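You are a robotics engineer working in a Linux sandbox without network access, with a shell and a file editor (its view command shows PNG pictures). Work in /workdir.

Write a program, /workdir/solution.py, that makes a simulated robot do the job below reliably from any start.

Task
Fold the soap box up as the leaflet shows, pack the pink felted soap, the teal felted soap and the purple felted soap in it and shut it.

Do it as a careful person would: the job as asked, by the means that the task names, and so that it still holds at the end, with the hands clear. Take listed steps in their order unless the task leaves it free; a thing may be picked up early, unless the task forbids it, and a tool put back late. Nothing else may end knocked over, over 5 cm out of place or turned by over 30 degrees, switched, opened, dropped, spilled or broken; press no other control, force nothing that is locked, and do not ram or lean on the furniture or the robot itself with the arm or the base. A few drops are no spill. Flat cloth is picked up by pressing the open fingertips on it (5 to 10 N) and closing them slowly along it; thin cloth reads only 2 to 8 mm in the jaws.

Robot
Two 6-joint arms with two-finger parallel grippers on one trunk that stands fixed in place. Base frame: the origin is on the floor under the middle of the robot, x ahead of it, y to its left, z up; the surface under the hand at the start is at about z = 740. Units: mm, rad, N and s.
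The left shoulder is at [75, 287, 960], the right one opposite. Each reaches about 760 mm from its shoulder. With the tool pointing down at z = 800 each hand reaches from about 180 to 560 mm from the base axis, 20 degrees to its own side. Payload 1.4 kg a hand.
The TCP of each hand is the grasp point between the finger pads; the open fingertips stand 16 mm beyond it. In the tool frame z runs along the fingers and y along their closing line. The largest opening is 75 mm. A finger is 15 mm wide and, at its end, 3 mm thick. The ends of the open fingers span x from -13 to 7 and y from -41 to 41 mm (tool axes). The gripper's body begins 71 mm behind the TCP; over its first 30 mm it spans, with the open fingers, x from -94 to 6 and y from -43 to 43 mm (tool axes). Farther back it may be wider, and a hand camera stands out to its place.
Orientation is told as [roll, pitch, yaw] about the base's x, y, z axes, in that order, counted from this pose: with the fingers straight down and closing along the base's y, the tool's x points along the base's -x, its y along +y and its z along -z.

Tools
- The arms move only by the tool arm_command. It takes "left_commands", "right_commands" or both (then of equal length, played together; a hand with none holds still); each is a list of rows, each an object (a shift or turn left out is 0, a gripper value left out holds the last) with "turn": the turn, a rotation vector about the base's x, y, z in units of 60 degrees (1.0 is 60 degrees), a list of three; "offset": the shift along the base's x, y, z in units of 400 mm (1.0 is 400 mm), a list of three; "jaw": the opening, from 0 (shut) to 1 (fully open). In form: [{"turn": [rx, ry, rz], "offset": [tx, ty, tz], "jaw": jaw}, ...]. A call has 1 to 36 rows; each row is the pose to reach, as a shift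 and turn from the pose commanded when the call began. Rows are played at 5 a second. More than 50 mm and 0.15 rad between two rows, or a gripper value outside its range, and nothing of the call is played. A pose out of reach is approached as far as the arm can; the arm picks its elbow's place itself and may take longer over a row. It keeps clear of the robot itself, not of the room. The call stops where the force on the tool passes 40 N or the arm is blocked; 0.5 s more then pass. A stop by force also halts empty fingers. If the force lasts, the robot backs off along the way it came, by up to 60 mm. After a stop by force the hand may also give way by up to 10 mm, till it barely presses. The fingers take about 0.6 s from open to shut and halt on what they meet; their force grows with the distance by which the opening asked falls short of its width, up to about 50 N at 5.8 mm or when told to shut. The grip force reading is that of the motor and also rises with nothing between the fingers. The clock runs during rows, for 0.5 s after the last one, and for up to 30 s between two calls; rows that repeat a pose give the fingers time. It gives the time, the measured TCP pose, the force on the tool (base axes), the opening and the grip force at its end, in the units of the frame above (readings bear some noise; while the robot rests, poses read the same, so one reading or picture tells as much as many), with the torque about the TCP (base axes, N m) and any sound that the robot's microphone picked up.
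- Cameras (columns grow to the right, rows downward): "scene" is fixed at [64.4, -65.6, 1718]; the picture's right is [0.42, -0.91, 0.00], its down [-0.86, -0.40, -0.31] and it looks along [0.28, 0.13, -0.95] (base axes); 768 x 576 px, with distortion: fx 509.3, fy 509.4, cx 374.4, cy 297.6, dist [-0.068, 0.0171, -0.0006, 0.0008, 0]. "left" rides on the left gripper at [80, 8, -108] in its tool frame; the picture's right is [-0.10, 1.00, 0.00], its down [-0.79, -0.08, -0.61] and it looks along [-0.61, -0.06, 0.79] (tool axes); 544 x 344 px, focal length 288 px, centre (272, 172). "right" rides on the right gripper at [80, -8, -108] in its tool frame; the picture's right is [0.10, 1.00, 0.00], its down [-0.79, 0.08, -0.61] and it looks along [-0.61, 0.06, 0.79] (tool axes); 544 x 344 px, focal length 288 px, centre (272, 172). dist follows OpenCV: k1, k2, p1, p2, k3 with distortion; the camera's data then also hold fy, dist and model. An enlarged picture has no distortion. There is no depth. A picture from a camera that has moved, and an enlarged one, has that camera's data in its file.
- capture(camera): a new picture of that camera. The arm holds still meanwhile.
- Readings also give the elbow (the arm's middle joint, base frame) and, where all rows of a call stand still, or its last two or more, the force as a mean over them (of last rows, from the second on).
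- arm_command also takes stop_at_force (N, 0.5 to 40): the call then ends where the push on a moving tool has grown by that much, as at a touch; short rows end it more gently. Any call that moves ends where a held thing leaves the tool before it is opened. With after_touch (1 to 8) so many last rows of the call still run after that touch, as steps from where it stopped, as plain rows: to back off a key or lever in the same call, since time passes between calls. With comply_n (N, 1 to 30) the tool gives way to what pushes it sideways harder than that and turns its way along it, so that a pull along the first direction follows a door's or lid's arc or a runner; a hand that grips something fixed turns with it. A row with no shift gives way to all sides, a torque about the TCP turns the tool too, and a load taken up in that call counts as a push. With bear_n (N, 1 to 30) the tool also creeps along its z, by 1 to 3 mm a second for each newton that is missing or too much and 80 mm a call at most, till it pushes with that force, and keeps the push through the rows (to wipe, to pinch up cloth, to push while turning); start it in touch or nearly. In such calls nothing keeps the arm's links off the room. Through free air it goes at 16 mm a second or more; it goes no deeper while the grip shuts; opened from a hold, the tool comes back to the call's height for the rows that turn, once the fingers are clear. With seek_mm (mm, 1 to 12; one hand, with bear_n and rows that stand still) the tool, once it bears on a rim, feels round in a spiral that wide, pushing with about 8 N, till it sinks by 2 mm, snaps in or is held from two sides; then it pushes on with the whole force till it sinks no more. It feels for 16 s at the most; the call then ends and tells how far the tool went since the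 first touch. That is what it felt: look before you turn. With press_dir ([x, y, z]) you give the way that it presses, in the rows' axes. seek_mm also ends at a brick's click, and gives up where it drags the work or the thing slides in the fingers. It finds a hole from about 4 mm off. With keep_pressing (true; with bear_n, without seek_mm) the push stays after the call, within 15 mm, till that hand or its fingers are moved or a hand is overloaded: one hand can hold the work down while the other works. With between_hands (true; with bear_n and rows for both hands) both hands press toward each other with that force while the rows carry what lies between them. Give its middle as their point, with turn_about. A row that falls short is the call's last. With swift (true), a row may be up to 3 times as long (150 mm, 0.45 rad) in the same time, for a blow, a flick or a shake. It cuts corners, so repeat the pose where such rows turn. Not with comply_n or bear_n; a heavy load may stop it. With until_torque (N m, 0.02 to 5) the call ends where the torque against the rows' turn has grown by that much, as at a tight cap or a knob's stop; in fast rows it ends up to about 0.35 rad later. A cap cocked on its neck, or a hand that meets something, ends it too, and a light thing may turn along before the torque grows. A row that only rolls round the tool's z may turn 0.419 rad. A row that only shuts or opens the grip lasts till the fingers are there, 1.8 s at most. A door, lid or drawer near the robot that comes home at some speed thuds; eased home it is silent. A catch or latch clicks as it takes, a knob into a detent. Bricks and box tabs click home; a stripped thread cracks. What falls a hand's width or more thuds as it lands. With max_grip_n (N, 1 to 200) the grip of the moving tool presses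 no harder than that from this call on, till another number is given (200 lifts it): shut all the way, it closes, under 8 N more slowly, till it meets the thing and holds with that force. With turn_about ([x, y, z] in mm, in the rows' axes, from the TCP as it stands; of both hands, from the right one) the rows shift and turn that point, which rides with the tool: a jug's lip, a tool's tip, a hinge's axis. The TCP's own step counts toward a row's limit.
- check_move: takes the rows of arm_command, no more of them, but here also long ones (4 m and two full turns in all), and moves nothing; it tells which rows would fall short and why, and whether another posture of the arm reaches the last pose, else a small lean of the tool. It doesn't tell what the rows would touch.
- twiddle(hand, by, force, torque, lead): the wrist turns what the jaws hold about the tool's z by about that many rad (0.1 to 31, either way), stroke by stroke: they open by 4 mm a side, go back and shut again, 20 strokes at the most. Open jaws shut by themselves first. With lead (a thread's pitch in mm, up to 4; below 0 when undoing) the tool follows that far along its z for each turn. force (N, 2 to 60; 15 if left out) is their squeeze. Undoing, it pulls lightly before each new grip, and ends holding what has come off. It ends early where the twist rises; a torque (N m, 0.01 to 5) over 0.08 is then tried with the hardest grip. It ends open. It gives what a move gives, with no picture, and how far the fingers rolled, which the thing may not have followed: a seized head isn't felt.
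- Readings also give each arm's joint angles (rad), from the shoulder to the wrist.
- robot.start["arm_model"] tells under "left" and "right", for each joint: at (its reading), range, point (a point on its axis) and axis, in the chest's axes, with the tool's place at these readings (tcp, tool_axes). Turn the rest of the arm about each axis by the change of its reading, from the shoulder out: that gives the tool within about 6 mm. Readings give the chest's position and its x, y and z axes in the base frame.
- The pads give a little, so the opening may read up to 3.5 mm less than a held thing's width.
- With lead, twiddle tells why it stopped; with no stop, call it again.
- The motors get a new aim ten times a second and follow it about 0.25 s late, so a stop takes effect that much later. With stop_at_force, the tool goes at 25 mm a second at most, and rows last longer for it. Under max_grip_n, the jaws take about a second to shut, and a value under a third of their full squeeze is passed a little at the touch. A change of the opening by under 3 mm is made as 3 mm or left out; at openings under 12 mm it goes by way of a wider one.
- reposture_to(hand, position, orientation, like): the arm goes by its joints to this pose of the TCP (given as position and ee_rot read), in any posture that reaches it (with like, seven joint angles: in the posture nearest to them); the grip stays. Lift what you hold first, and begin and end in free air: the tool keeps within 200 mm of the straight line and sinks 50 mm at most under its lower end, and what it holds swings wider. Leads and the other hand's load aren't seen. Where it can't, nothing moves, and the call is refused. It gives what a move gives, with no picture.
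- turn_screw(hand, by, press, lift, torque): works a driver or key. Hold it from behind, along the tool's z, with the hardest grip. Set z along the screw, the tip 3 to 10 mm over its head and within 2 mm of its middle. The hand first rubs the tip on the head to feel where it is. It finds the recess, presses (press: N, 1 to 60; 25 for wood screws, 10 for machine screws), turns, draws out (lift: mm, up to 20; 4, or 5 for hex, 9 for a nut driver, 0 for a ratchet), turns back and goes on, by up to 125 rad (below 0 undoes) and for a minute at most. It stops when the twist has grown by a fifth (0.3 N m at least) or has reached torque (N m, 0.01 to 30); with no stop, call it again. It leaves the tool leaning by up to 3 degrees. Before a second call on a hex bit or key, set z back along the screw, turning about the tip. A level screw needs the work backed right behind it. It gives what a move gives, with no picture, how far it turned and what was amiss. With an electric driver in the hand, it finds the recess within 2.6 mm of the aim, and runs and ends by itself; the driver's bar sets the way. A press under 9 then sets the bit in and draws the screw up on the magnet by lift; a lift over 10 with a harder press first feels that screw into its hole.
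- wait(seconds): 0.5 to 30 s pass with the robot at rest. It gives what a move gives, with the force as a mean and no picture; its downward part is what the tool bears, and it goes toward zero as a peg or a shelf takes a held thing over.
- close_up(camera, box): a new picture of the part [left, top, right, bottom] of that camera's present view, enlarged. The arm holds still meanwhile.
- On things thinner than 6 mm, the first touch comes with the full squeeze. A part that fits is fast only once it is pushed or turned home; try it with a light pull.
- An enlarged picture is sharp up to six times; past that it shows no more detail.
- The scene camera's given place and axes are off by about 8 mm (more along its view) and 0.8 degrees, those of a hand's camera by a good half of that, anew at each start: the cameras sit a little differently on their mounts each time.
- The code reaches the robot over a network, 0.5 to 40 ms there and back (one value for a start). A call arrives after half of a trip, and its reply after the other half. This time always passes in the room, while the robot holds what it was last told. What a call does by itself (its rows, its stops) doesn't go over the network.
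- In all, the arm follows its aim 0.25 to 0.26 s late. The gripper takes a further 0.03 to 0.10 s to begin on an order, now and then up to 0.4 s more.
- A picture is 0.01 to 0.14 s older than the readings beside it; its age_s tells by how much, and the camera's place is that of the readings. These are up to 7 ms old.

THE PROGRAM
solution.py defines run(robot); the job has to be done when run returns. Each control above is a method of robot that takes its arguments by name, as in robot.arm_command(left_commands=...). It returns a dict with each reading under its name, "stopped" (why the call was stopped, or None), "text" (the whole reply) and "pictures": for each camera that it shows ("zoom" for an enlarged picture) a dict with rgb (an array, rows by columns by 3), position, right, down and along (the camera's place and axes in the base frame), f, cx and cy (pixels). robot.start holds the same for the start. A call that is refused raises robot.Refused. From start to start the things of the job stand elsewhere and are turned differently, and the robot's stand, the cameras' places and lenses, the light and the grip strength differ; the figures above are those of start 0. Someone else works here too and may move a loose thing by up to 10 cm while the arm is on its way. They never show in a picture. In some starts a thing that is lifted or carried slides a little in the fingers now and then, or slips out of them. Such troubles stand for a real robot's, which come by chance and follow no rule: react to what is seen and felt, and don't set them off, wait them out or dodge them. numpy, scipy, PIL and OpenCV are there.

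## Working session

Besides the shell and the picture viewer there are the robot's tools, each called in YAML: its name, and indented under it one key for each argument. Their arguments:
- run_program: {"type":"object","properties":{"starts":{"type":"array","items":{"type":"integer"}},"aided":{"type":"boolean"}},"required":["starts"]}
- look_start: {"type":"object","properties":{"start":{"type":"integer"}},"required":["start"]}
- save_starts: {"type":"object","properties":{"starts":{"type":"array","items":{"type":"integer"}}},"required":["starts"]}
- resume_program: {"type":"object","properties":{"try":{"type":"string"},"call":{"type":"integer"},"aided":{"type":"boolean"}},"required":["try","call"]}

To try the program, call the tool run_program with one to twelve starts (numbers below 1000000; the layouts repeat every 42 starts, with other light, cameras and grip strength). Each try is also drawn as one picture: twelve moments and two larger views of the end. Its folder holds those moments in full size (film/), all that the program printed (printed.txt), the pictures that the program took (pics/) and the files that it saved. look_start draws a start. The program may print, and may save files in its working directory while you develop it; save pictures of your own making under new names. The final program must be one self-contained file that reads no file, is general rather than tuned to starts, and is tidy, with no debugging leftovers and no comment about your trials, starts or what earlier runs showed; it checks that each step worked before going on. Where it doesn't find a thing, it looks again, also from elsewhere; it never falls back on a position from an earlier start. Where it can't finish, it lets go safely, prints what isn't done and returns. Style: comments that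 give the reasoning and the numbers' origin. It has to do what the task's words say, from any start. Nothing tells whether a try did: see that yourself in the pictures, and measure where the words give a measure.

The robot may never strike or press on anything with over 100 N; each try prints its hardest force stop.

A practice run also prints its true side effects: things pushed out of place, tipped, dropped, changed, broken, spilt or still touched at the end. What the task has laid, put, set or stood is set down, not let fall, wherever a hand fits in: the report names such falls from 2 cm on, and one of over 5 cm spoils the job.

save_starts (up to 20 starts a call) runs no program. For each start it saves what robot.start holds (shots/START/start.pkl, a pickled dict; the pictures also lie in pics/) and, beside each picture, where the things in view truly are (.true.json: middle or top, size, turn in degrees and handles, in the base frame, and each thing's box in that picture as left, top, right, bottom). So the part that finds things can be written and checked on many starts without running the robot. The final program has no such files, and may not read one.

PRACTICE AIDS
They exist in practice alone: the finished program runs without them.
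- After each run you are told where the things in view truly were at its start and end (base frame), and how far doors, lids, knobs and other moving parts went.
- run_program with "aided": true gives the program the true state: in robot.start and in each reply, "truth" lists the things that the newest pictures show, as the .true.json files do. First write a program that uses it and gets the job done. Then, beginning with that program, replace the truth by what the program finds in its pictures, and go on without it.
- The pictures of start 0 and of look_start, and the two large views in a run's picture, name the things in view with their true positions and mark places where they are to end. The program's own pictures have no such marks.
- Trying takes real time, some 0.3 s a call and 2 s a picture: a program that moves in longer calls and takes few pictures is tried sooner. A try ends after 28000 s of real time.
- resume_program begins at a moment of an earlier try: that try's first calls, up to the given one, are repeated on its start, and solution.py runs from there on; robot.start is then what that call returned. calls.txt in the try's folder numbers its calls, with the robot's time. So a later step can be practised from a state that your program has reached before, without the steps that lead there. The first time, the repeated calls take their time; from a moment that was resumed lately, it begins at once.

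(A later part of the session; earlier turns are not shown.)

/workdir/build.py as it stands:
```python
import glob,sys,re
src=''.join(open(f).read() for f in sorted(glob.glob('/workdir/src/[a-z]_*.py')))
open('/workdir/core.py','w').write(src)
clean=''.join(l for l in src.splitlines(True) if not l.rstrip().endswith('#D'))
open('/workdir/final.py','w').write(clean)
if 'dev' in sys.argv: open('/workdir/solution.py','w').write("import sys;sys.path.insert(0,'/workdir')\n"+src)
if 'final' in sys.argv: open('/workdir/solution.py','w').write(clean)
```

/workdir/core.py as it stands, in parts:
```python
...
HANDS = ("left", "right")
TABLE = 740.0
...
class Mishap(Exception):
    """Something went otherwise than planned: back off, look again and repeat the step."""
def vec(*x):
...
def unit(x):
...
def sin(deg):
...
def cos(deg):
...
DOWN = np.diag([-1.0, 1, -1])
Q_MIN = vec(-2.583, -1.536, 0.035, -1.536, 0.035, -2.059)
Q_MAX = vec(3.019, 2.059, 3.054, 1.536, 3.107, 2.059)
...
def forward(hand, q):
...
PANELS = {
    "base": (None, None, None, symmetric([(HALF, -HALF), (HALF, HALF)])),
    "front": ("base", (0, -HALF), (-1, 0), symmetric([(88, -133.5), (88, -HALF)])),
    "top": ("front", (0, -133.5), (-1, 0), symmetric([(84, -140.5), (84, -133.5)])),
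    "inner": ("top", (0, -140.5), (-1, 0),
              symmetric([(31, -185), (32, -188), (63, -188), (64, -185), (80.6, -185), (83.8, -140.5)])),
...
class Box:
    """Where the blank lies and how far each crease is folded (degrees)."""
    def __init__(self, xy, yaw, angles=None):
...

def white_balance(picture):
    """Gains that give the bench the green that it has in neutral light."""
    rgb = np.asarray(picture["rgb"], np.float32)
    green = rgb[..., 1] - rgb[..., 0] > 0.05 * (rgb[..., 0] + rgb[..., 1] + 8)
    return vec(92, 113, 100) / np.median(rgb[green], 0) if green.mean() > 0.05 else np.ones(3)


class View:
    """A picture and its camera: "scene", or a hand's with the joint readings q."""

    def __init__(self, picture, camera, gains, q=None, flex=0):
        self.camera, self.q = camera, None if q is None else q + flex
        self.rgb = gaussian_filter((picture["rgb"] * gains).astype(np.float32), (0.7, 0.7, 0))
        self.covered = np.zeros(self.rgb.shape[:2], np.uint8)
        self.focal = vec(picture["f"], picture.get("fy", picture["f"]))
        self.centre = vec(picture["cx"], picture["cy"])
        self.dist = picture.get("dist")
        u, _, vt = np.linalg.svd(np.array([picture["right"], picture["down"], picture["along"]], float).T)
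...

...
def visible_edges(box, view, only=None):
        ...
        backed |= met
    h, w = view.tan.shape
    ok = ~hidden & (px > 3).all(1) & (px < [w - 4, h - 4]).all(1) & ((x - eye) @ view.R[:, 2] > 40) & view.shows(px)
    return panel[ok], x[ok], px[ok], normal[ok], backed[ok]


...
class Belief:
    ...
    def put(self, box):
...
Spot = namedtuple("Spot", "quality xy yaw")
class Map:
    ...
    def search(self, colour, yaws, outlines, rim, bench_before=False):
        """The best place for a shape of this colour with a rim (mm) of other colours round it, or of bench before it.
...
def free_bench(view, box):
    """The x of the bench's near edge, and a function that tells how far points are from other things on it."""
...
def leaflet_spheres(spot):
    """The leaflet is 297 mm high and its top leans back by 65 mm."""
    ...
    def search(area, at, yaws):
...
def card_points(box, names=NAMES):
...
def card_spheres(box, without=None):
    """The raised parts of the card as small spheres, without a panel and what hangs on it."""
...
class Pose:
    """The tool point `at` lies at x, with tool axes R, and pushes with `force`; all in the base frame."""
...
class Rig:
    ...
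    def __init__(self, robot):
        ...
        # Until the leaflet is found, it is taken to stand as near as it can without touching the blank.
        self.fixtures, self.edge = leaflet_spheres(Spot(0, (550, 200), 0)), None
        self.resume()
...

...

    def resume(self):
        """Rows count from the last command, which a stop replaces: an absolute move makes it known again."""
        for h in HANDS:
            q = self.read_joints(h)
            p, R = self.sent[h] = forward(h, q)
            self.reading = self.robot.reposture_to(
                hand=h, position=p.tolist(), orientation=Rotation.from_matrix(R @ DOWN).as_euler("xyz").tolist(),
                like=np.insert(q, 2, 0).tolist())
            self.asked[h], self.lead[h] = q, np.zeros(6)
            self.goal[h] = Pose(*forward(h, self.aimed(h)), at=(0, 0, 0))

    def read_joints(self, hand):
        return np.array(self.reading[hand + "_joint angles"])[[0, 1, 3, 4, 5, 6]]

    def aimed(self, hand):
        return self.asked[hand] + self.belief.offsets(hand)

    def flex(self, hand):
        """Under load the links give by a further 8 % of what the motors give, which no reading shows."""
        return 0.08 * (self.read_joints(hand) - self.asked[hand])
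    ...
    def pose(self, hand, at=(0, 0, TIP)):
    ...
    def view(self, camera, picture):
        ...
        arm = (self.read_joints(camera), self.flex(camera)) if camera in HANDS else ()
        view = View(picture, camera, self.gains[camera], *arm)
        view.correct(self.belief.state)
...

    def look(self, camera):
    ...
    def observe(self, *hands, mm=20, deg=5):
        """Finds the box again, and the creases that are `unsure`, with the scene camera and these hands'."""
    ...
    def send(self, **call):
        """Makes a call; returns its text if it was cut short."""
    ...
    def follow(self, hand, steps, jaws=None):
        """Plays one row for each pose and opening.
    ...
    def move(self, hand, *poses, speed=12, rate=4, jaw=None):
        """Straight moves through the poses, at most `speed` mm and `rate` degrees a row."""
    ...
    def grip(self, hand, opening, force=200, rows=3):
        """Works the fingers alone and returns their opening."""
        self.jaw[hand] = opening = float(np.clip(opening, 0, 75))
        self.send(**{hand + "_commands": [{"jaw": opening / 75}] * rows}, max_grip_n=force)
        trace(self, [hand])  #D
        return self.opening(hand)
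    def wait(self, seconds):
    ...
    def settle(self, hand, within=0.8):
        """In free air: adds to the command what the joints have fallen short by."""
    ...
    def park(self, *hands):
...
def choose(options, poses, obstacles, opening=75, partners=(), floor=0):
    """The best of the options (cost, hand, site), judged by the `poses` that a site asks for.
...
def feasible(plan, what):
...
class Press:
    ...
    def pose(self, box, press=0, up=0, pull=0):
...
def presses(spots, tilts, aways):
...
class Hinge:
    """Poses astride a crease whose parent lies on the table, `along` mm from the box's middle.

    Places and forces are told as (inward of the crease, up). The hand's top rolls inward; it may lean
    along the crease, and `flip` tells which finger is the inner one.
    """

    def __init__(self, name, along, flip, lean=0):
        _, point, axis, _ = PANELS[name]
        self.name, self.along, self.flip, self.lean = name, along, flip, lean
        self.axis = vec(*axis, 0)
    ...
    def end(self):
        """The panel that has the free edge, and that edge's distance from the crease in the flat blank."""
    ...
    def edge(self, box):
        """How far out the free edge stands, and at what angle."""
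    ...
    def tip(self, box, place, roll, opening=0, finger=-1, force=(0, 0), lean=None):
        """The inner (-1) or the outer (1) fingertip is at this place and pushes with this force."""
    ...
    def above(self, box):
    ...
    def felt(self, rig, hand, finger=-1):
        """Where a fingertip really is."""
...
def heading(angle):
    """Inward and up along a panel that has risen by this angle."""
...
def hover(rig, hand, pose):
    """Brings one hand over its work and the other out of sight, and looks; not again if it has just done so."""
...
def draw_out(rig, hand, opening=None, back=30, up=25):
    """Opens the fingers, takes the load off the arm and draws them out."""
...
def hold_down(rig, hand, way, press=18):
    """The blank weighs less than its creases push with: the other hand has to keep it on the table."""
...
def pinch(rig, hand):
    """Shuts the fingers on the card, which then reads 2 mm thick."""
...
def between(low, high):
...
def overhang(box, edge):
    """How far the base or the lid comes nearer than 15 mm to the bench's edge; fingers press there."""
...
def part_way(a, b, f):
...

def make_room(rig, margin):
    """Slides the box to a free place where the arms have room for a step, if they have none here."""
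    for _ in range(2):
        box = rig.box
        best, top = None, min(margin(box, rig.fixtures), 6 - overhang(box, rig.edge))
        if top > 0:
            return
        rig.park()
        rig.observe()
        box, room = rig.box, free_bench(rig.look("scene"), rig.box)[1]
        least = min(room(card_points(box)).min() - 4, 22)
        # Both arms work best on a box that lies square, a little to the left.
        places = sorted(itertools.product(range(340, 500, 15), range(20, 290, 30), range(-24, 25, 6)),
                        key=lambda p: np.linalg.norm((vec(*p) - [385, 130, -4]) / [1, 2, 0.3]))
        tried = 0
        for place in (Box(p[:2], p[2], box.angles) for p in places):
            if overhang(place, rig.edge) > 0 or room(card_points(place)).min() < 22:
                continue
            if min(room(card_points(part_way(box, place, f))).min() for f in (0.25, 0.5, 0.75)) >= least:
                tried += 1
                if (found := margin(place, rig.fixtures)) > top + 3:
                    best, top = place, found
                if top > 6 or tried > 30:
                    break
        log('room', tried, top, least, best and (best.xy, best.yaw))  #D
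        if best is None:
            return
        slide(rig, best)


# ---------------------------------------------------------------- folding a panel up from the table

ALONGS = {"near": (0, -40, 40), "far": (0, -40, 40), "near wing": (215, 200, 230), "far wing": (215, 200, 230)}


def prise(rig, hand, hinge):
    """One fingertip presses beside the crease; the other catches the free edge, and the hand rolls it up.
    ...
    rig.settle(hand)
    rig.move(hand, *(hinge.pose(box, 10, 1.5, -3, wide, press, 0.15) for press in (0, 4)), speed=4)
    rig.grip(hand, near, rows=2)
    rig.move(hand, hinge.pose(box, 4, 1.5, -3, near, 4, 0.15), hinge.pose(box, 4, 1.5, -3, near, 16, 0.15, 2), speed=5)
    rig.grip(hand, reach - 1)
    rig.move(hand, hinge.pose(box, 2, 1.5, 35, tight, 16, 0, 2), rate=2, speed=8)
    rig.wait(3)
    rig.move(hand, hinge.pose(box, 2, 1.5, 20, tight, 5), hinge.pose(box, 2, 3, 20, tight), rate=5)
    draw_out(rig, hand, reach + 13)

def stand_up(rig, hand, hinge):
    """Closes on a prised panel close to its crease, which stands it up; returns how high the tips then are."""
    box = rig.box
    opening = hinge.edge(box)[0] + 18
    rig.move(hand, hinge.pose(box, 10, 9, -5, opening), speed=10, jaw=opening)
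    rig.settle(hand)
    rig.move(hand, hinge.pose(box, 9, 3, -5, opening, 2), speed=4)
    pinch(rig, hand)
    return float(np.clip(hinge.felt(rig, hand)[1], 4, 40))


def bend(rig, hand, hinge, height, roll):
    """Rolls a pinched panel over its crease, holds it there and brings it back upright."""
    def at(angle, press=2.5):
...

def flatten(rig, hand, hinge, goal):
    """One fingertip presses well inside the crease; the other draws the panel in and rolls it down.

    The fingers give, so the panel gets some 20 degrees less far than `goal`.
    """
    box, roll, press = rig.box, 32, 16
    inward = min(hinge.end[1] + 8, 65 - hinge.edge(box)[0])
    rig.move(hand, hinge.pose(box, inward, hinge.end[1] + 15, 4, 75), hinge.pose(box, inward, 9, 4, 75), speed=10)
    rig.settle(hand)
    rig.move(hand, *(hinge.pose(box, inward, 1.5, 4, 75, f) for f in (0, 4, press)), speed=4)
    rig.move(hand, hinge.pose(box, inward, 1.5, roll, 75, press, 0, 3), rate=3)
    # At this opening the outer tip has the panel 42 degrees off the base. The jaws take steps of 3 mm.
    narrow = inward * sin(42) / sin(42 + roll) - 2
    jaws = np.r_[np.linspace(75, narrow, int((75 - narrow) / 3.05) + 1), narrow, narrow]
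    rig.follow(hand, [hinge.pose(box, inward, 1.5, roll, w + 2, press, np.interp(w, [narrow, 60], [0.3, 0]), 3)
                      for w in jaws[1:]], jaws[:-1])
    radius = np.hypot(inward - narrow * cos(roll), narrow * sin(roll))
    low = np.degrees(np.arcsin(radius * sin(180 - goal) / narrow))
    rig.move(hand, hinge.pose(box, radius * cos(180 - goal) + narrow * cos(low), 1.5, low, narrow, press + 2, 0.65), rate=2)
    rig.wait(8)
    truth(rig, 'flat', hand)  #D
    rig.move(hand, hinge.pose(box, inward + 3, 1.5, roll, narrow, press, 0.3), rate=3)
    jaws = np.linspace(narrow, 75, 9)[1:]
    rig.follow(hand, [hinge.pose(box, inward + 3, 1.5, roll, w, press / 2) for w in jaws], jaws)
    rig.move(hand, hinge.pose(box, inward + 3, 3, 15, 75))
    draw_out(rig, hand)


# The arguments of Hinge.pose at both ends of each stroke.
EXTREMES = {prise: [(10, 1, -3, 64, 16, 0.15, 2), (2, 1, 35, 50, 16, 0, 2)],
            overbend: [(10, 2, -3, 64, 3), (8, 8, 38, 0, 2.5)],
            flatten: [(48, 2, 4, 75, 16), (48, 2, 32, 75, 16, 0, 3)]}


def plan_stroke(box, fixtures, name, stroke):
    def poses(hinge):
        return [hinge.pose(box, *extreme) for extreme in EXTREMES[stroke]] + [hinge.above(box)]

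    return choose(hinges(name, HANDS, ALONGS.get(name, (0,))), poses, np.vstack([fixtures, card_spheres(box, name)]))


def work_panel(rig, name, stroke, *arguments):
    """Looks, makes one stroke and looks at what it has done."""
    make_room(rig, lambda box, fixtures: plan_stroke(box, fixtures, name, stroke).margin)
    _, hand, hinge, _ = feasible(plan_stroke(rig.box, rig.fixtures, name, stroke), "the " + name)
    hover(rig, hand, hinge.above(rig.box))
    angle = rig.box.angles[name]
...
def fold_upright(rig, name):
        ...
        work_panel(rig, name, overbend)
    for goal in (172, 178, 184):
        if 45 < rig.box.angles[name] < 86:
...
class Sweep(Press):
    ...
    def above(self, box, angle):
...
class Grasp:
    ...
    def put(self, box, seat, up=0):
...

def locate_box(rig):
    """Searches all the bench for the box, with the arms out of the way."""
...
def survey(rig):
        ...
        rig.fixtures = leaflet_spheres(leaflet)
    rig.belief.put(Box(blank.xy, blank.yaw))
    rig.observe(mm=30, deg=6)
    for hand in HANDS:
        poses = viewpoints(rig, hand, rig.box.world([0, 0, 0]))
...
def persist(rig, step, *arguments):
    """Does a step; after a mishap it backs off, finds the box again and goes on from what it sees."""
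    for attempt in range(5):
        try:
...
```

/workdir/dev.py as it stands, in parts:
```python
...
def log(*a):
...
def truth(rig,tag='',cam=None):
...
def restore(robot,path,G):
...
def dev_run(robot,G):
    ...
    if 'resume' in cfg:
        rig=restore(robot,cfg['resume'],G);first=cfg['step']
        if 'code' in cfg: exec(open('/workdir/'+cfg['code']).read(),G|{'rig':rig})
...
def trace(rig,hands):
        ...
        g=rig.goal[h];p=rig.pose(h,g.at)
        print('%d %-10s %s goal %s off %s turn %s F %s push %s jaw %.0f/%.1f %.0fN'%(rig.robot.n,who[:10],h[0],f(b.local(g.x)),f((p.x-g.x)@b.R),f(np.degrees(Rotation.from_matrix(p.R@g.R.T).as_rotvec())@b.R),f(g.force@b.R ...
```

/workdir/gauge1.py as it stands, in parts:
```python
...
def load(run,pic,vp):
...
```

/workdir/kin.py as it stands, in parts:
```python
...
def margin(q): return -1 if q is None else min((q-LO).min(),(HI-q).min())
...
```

View /workdir/tmp/a.png

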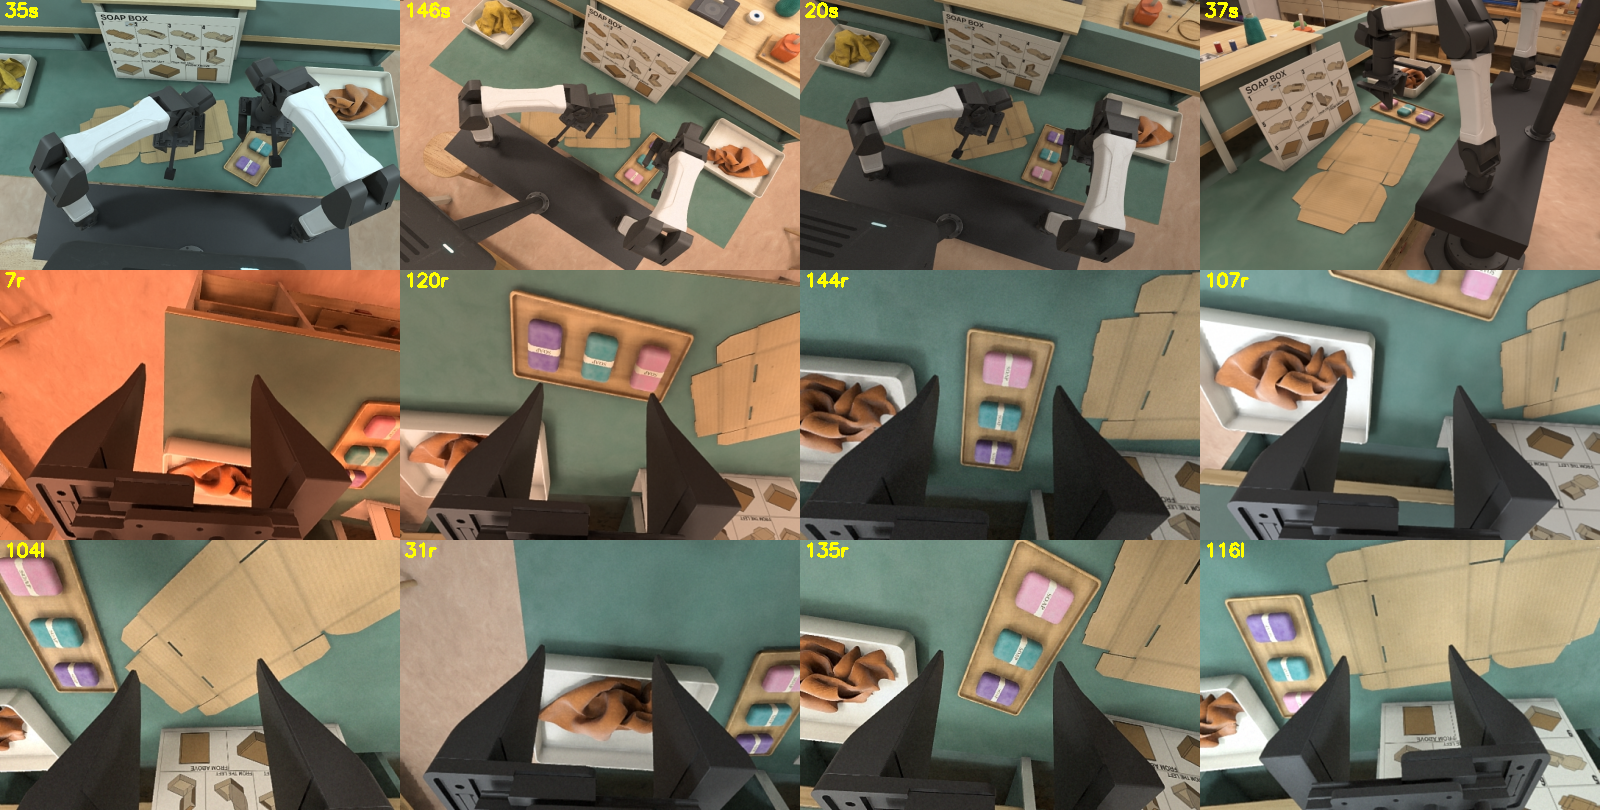

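```bash
cd /workdir; cat > ed.py <<'E'
import re
def sub(f,a,b):
    f='/workdir/src/'+[x for x in __import__('os').listdir('/workdir/src') if x.startswith(f)][0] if len(f)==1 else f
    s=open(f).read();assert s.count(a)==1,(f,s.count(a),a[:60]);open(f,'w').write(s.replace(a,b))
def fn(f,name,new):
    """replace a top-level def/class (or method with indent) by new text"""
    f='/workdir/src/'+[x for x in __import__('os').listdir('/workdir/src') if x.startswith(f)][0]
    s=open(f).read();m=re.search(r'^( *)(def|class) '+name+r'\b.*?\n(?=\n+(?:\1)?\S|\Z)',s,re.S|re.M);assert m,name
    ind=m.group(1);start=m.start();lines=s[start:].split('\n');k=1
    while k<len(lines) and (not lines[k].strip() or lines[k].startswith(ind+' ')): k+=1
    while not lines[k-1].strip(): k-=1
    rest='\n'.join(lines[k:])
    open(f,'w').write(s[:start]+(new.strip('\n')+'\n'+rest if new else rest.lstrip('\n')))
E
python3 - <<'E'
from ed import *
fn('b','white_balance','''
def white_balance(picture, on_hand):
    """Gains that give the bench the green that it has in neutral light."""
    rgb = gaussian_filter(np.asarray(picture["rgb"], np.float32), (1.5, 1.5, 0)) + 1
    red, grey = np.log(rgb[..., 0] / rgb[..., 1]), rgb[305:340, 150:400].mean((0, 1))
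    # Under any cast, the bench is less red than the grey gripper, and the least red eighth of the scene.
    green = red < (np.log(grey[0] / grey[1]) - 0.2 if on_hand else np.percentile(red, 12) + 0.1)
    return vec(92, 113, 100) / np.median(rgb[green], 0) if green.mean() > 0.04 else vec(1.09, 1, 0.89) * grey[1] / grey
''')
sub('b','''        self.rgb = gaussian_filter((picture["rgb"] * gains).astype(np.float32), (0.7, 0.7, 0))
''','''        rgb = (picture["rgb"] * gains).astype(np.float32)
        # Where red alone is burnt out, it is at least as strong as on card.
        burnt = (picture["rgb"][..., 0] > 250) & (picture["rgb"][..., 1] < 235)
        rgb[burnt, 0] = np.maximum(rgb[burnt, 0], 1.18 * rgb[burnt, 1])
        self.rgb, self.edge = gaussian_filter(rgb, (0.7, 0.7, 0)), edge
''')
sub('b','def __init__(self, picture, camera, gains, q=None, flex=0):','def __init__(self, picture, camera, gains, edge, q=None, flex=0):')
sub('b','''"""A picture and its camera: "scene", or a hand's with the joint readings q."""''','''"""A picture and its camera: "scene", or a hand's with the joint readings q. The bench begins at x = `edge`."""''')
sub('b','''    h, w = view.tan.shape
    ok = ~hidden &''','''    # Before the floor, the card cannot be told by its colour.
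    hidden |= ~backed & (eye[0] + ray[:, 0] * (TABLE - eye[2]) / np.minimum(ray[:, 2], -1) < view.edge + 6)
    h, w = view.tan.shape
    ok = ~hidden &''')
sub('d','white_balance(picture)','white_balance(picture, camera in HANDS)')
sub('d','view = View(picture, camera, self.gains[camera], *arm)','view = View(picture, camera, self.gains[camera], self.edge, *arm)')
sub('d','self.fixtures, self.edge = leaflet_spheres(Spot(0, (550, 200), 0)), None','self.fixtures, self.edge, self.home = leaflet_spheres(Spot(0, (550, 200), 0)), 0, None')
sub('h','''    rig.belief.put(Box(blank.xy, blank.yaw))
''','''    rig.belief.put(Box(blank.xy, blank.yaw))
    rig.edge = free_bench(view, rig.box)[0]
''')
fn('d','resume','''
    def resume(self):
        """Rows count from the last command, which a stop replaces: an absolute move makes it known again."""
        for h in HANDS:
            for tries_left in (2, 1, 0):
                q = np.clip(self.read_joints(h), Q_MIN + 0.04, Q_MAX - 0.04)
                p, R = self.sent[h] = forward(h, q)
                try:
                    self.reading = self.robot.reposture_to(
                        hand=h, position=p.tolist(), orientation=Rotation.from_matrix(R @ DOWN).as_euler("xyz").tolist(),
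                        like=np.insert(q, 2, 0).tolist())
                    break
                except self.robot.Refused:
                    if not tries_left:
                        raise
                    self.reading = self.robot.arm_command(**{h + "_commands": [{"offset": [0, 0, k / 80]} for k in range(7)]})
            self.asked[h], self.lead[h] = q, np.zeros(6)
            self.goal[h] = Pose(*forward(h, self.aimed(h)), at=(0, 0, 0))
''')
sub('d','''        self.send(**{hand + "_commands": [{"jaw": opening / 75}] * rows}, max_grip_n=force)
''','''        if "passed its limit" in (self.send(**{hand + "_commands": [{"jaw": opening / 75}] * rows}, max_grip_n=force) or ""):
            raise Mishap("the fingers have jammed")
''')
sub('dev.py',"jaw %.0f/%.1f %.0fN'%(","jaw %.0f/%.1f %.0fN |%.0f|'%(")
sub('dev.py',"rig.reading[h+'_gripper_force']),","rig.reading[h+'_gripper_force'],np.linalg.norm(rig.reading[h+'_contact_force'])),")
sub('dev.py',"rig=restore(robot,cfg['resume'],G);first=cfg['step']","a,b=cfg['resume'].split('/');rig=restore(robot,(a if '_' in a else a+'_'+os.getcwd().split('_')[-1])+'/'+b,G);first=cfg['step']")

# ---- making room
fn('f','slide','''
def grab(hinge, box, up=0):
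    """The fingers are astride a standing side wall, their tips at half its height."""
    return hinge.tip(box, (0, 25 + up), 0, 0, 0)


def drag(rig, target, side):
    """Pinches a side wall and draws the box along by it, 3 mm lifted."""
    def poses(hinge):
        return [grab(hinge, box, up) for box in (rig.box, target) for up in (0, 80)]

    obstacles = np.vstack([rig.fixtures, card_spheres(rig.box, side), card_spheres(target, side)])
    _, hand, hinge, _ = feasible(choose(hinges(side, HANDS, (0, -30, 30)), poses, obstacles, 44), "moving the box")
    hover(rig, hand, grab(hinge, rig.box, 90))
    box = rig.box
    rig.move(hand, grab(hinge, box, 35), jaw=44)
    rig.move(hand, grab(hinge, box))
    rig.settle(hand, 1.5)
    pinch(rig, hand)
    rig.move(hand, *(grab(hinge, part_way(box, target, f), 3) for f in np.linspace(0, 1, 5)), speed=8, rate=2)
    rig.settle(hand, 1.5)
    rig.move(hand, grab(hinge, target))
    rig.belief.put(target)
    rig.unsure[side,] = between(box.angles[side] - 6, 93)
    draw_out(rig, hand, 44, 0, 80)


def slide(rig, target):
    """Presses on the flat blank and slides it: that takes 0.37 of the press, and fingers hold on it up to 0.5."""
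    def poses(way):
        pull = 3.7 * unit([*(target.xy - rig.box.xy), 0])
        return [way.pose(rig.box, up=110), way.pose(rig.box, 10, 0, pull), way.pose(target, 10, 0, pull)]

    options = [(way.tilt / 4, hand, way) for hand in HANDS
               for way in presses([(0, 0, 1.5), (-45, 0, 1.5), (0, 215, 1.5)], (0, 14, 28), range(90, 271, 45))]
    _, hand, way, _ = feasible(choose(options, poses, np.vstack([rig.fixtures, card_spheres(rig.box)]), 0), "moving the blank")
    hover(rig, hand, poses(way)[0])
    hold_down(rig, hand, way, 10)
    rig.move(hand, *poses(way)[1:], way.pose(target, 10), speed=6)
    moved = rig.pose(hand, rig.goal[hand].at).x - way.pose(rig.box).x
    rig.belief.put(Box(rig.box.xy + moved[:2], rig.box.yaw, rig.box.angles))
    draw_out(rig, hand, back=40)
''')
fn('f','make_room','''
def make_room(rig, margin):
    """Moves the box to a free place where the arms have room for a step, if it is not at such a place."""
    for _ in range(2):
        box, home = rig.box, rig.home
        sides = [side for side in ("near", "far") if box.angles[side] > 60]
        best, top = None, min(margin(box, rig.fixtures), 6 - overhang(box, rig.edge))
        # Once there is a wall to take it by, the box is kept near the best place that has been found.
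        strayed = sides and (home is None or np.linalg.norm(box.xy - home.xy) > 30 or abs(box.yaw - home.yaw) > 8)
        if top > 0 and not strayed:
            return
        rig.park()
        rig.observe()
        box, room, top = rig.box, free_bench(rig.look("scene"), rig.box)[1], min(top, 0)
        least, tried = min(room(card_points(box)).min() - 4, 22), 0
        # Both arms work best on a box that lies square, a little to the left.
        places = sorted(itertools.product(range(340, 530, 15), range(20, 290, 15), range(-24, 25, 4) if sides else [box.yaw]),
                        key=lambda p: np.linalg.norm((vec(*p) - [385, 125, -4]) / [1, 2, 0.3]))
        for place in (Box(p[:2], p[2], box.angles) for p in places):
            if overhang(place, rig.edge) > 0 or room(card_points(place)).min() < 22:
                continue
            if min(room(card_points(part_way(box, place, f))).min() for f in (0.25, 0.5, 0.75)) >= least:
                tried += 1
                if (found := margin(place, rig.fixtures)) > top + 3:
                    best, top = place, found
                if top > 6 or tried > 40:
                    break
        log('room', tried, top, least, best and (best.xy, best.yaw))  #D
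        if sides:
            rig.home = best or box
        if best is None or (np.linalg.norm(best.xy - box.xy) < 8 and abs(best.yaw - box.yaw) < 2):
            return
        drag(rig, best, sides[0]) if sides else slide(rig, best)
        rig.park()
        rig.observe(mm=25)
''')
sub('f','''ALONGS = {"near": (0, -40, 40), "far": (0, -40, 40), "near wing": (215, 200, 230), "far wing": (215, 200, 230)}''',
'''ALONGS = (dict.fromkeys(("near", "far"), (0, -30, 30, -60, 60)) | dict.fromkeys(("near wing", "far wing"), (215, 200, 235))
          | dict.fromkeys(("top", "flap"), (0, -15, 15)))''')
sub('f','''    rig.move(hand, *(hinge.pose(box, 10, 1.5, -3, wide, press, 0.15) for press in (0, 4)), speed=4)''','''    rig.move(hand, *(hinge.pose(box, 10, 2.5, -3, wide, press, 0.25) for press in (0, 4)), speed=4)''')
sub('f','''    rig.move(hand, hinge.pose(box, 4, 1.5, -3, near, 4, 0.15), hinge.pose(box, 4, 1.5, -3, near, 16, 0.15, 2), speed=5)
    rig.grip(hand, reach - 1)
    rig.move(hand, hinge.pose(box, 2, 1.5, 35, tight, 16, 0, 2), rate=2, speed=8)
    rig.wait(3)
    rig.move(hand, hinge.pose(box, 2, 1.5, 20, tight, 5), hinge.pose(box, 2, 3, 20, tight), rate=5)''',
'''    rig.move(hand, hinge.pose(box, 4, 2.5, -3, near, 4, 0.25), hinge.pose(box, 4, 2.5, -3, near, 14, 0.25, 2), speed=5)
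    rig.grip(hand, reach - 1)
    rig.move(hand, hinge.pose(box, 2, 4, hinge.roll, tight, 14, 0, 2), rate=2, speed=8)
    rig.wait(3)
    rig.move(hand, hinge.pose(box, 2, 4, 18, tight, 5), hinge.pose(box, 2, 6, 18, tight), rate=5)''')
fn('f','stand_up','''
def stand_up(rig, hand, hinge):
    """Closes on a prised panel close to its crease, which stands it up; returns how high the tips then are."""
    box = rig.box
    opening = hinge.edge(box)[0] + 18
    rig.move(hand, hinge.pose(box, 10, 9, -5, opening), speed=10, jaw=opening)
    rig.settle(hand)
    rig.move(hand, hinge.pose(box, 9, 4, -5, opening, 2), speed=4)
    jaws = np.linspace(opening, 12, 8)[1:]
    rig.follow(hand, [hinge.pose(box, 3 + 6 * w / opening, 4 + 6 * (1 - w / opening), -5, w, 2) for w in jaws], jaws)
    pinch(rig, hand)
    return float(np.clip(hinge.felt(rig, hand)[1], 4, 40))
''')
fn('f','flatten','''
def flatten(rig, hand, hinge, goal):
    """One fingertip stands well inside the crease; the other draws the panel in and leads it down on an arc.

    Card and fingers are thick and give, so the panel gets some 15 degrees less far than `goal`.
    """
    box, roll, press = rig.box, 32, 15
    inward = min(hinge.end[1] + 8, 65 - hinge.edge(box)[0])
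    radius = inward * sin(roll)

    def at(opening, press):
        """Closing takes the outer tip straight to the arc; there the hand has to roll back to keep it on it."""
        on_arc = np.degrees(np.arccos(min((inward ** 2 + opening ** 2 - radius ** 2) / (2 * inward * opening), 1)))
        share = np.interp(opening, [inward - radius, 60], [0.35, 0])
        return hinge.pose(box, inward, 4, roll if opening > inward * cos(roll) else on_arc, opening, press * (1 + share), share, 2)

    rig.move(hand, hinge.pose(box, inward, hinge.end[1] + 15, 4, 75), hinge.pose(box, inward, 9, 4, 75), speed=10)
    rig.settle(hand)
    rig.move(hand, *(hinge.pose(box, inward, 2.5, 4, 75, f) for f in (0, 4, press)), speed=4)
    rig.move(hand, at(75, press), rate=3)
    # The jaws take steps of 3 mm and are a row ahead of the arm.
    narrow = np.linalg.norm(radius * heading(goal) - [inward, 0])
    jaws = np.r_[np.linspace(75, narrow, int((75 - narrow) / 3.05) + 1), [narrow] * 3]
    rig.follow(hand, [at(w, press) for w in jaws[1:]], jaws[:-1])
    rig.wait(8)
    truth(rig, f'flat {hinge.felt(rig, hand)} {hinge.felt(rig, hand, 1)}', hand)  #D
    jaws = np.linspace(narrow, 75, 10)
    rig.follow(hand, [at(w, press * 0.7) for w in jaws[1:]], jaws[:-1])
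    rig.move(hand, hinge.pose(box, inward, 5, 15, 75), jaw=75)
    draw_out(rig, hand)
''')
sub('f','''# The arguments of Hinge.pose at both ends of each stroke.
EXTREMES = {prise: [(10, 1, -3, 64, 16, 0.15, 2), (2, 1, 35, 50, 16, 0, 2)],
            overbend: [(10, 2, -3, 64, 3), (8, 8, 38, 0, 2.5)],
            flatten: [(48, 2, 4, 75, 16), (48, 2, 32, 75, 16, 0, 3)]}
''','')
fn('f','plan_stroke','''
def plan_stroke(box, fixtures, name, stroke):
    def poses(hinge):
        ends = {prise: [(10, 2, -3, 64, 14, 0.25, 2), (2, 4, hinge.roll, 50, 14, 0, 2)],
                overbend: [(10, 4, -5, 64, 3), (8, 8, 38, 0, 2.5)],
                flatten: [(50, 2, 4, 75, 15), (55, 4, 32, 75, 15, 0, 2), (55, 4, 28, 36, 20, 0.3, 2)]}
        return [hinge.pose(box, *end) for end in ends[stroke]] + [hinge.above(box)]

    # A leaning fingertip meets the flat card's edge with its corner and rides over it.
    ways = ((0, 7, -7), (35, 27, 20)) if stroke is prise else ()
    return choose(hinges(name, HANDS, ALONGS[name], *ways), poses, np.vstack([fixtures, card_spheres(box, name)]))
''')
sub('e','''    def __init__(self, name, along, flip, lean=0):
        _, point, axis, _ = PANELS[name]
        self.name, self.along, self.flip, self.lean = name, along, flip, lean''','''    def __init__(self, name, along, flip, lean=0, roll=35):
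        _, point, axis, _ = PANELS[name]
        self.name, self.along, self.flip, self.lean, self.roll = name, along, flip, lean, roll''')
sub('e','''The hand's top rolls inward; it may lean
    along the crease, and `flip` tells which finger is the inner one.''','''The hand's top rolls inward, for prising
    by `roll`; it may lean along the crease, and `flip` tells which finger is the inner one.''')
fn('e','hinges','''
def hinges(name, hands, alongs=(0,), leans=(0, 15, -15, 28, -28), rolls=(35,)):
    return [(abs(lean) / 4 + abs(along - alongs[0]) / 20 + (35 - roll) / 2 + (flip < 0) / 2, hand,
             Hinge(name, along, flip, lean, roll))
            for hand, along, flip, lean, roll in itertools.product(hands, alongs, (1, -1), leans, rolls)]
''')
sub('f','for goal in (172, 178, 184):','for goal in (166, 172, 178):')
E
python3 build.py dev; python3 - <<'E'
from core import *
import pickle
for s in (7,120,144,107):
    st=pickle.load(open(f'shots/{s}/start.pkl','rb'));print([np.round(white_balance(P,c!='scene'),2).tolist() for c,P in st['pictures'].items()])
E
sed -n '/^def drag/,/^def slide/p' src/f_fold.py | head -5; grep -c "" final.py
```

```text
[[1.04, 1.07, 1.1], [0.7, 1.07, 1.41], [0.87, 0.89, 0.91]]
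[[0.91, 0.94, 0.95], [0.8, 0.91, 0.98], [0.81, 0.84, 0.85]]
[[1.13, 1.07, 1.08], [1.05, 0.98, 0.94], [1.14, 1.09, 1.06]]
[[1.11, 1.06, 0.99], [0.91, 0.84, 0.78], [0.88, 0.84, 0.84]]
def drag(rig, target, side):
    """Pinches a side wall and draws the box along by it, 3 mm lifted."""
    def poses(hinge):
        return [grab(hinge, box, up) for box in (rig.box, target) for up in (0, 80)]

2141
```

```bash
cd /workdir; python3 - <<'E'
from ed import *
sub('h','for attempt in range(5):','for attempt in range(ATTEMPTS):')
sub('h','''def locate_box(rig):''','''ATTEMPTS = 5


def locate_box(rig):''')
sub('dev.py',"first=0\n","first=0;G['ATTEMPTS']=cfg.get('attempts',2)\n")
E
cat > sum.sh <<'E'
#!/bin/bash
# sum.sh RUN [regex] [max lines] [width]: terse logs
cd /workdir; for d in runs/$1_*; do echo "== $d"; grep -E "${2:-flat|MISH|GIVE|CRASH|TEXT|slid|room|STEP|Error}" $d/log.txt | sed -E "s/np.float64//g; s/'//g; s/along: /a/; s/flip: /f/; s/lean: /l/; s/roll: /r/; s/\(the readings.*//; s/ +/ /g" | cut -c1-${4:-130} | head -${3:-30}; done
E
chmod +x sum.sh; python3 build.py dev; echo '{"last":4}' > cfg.json
```

```text
(no output)
```

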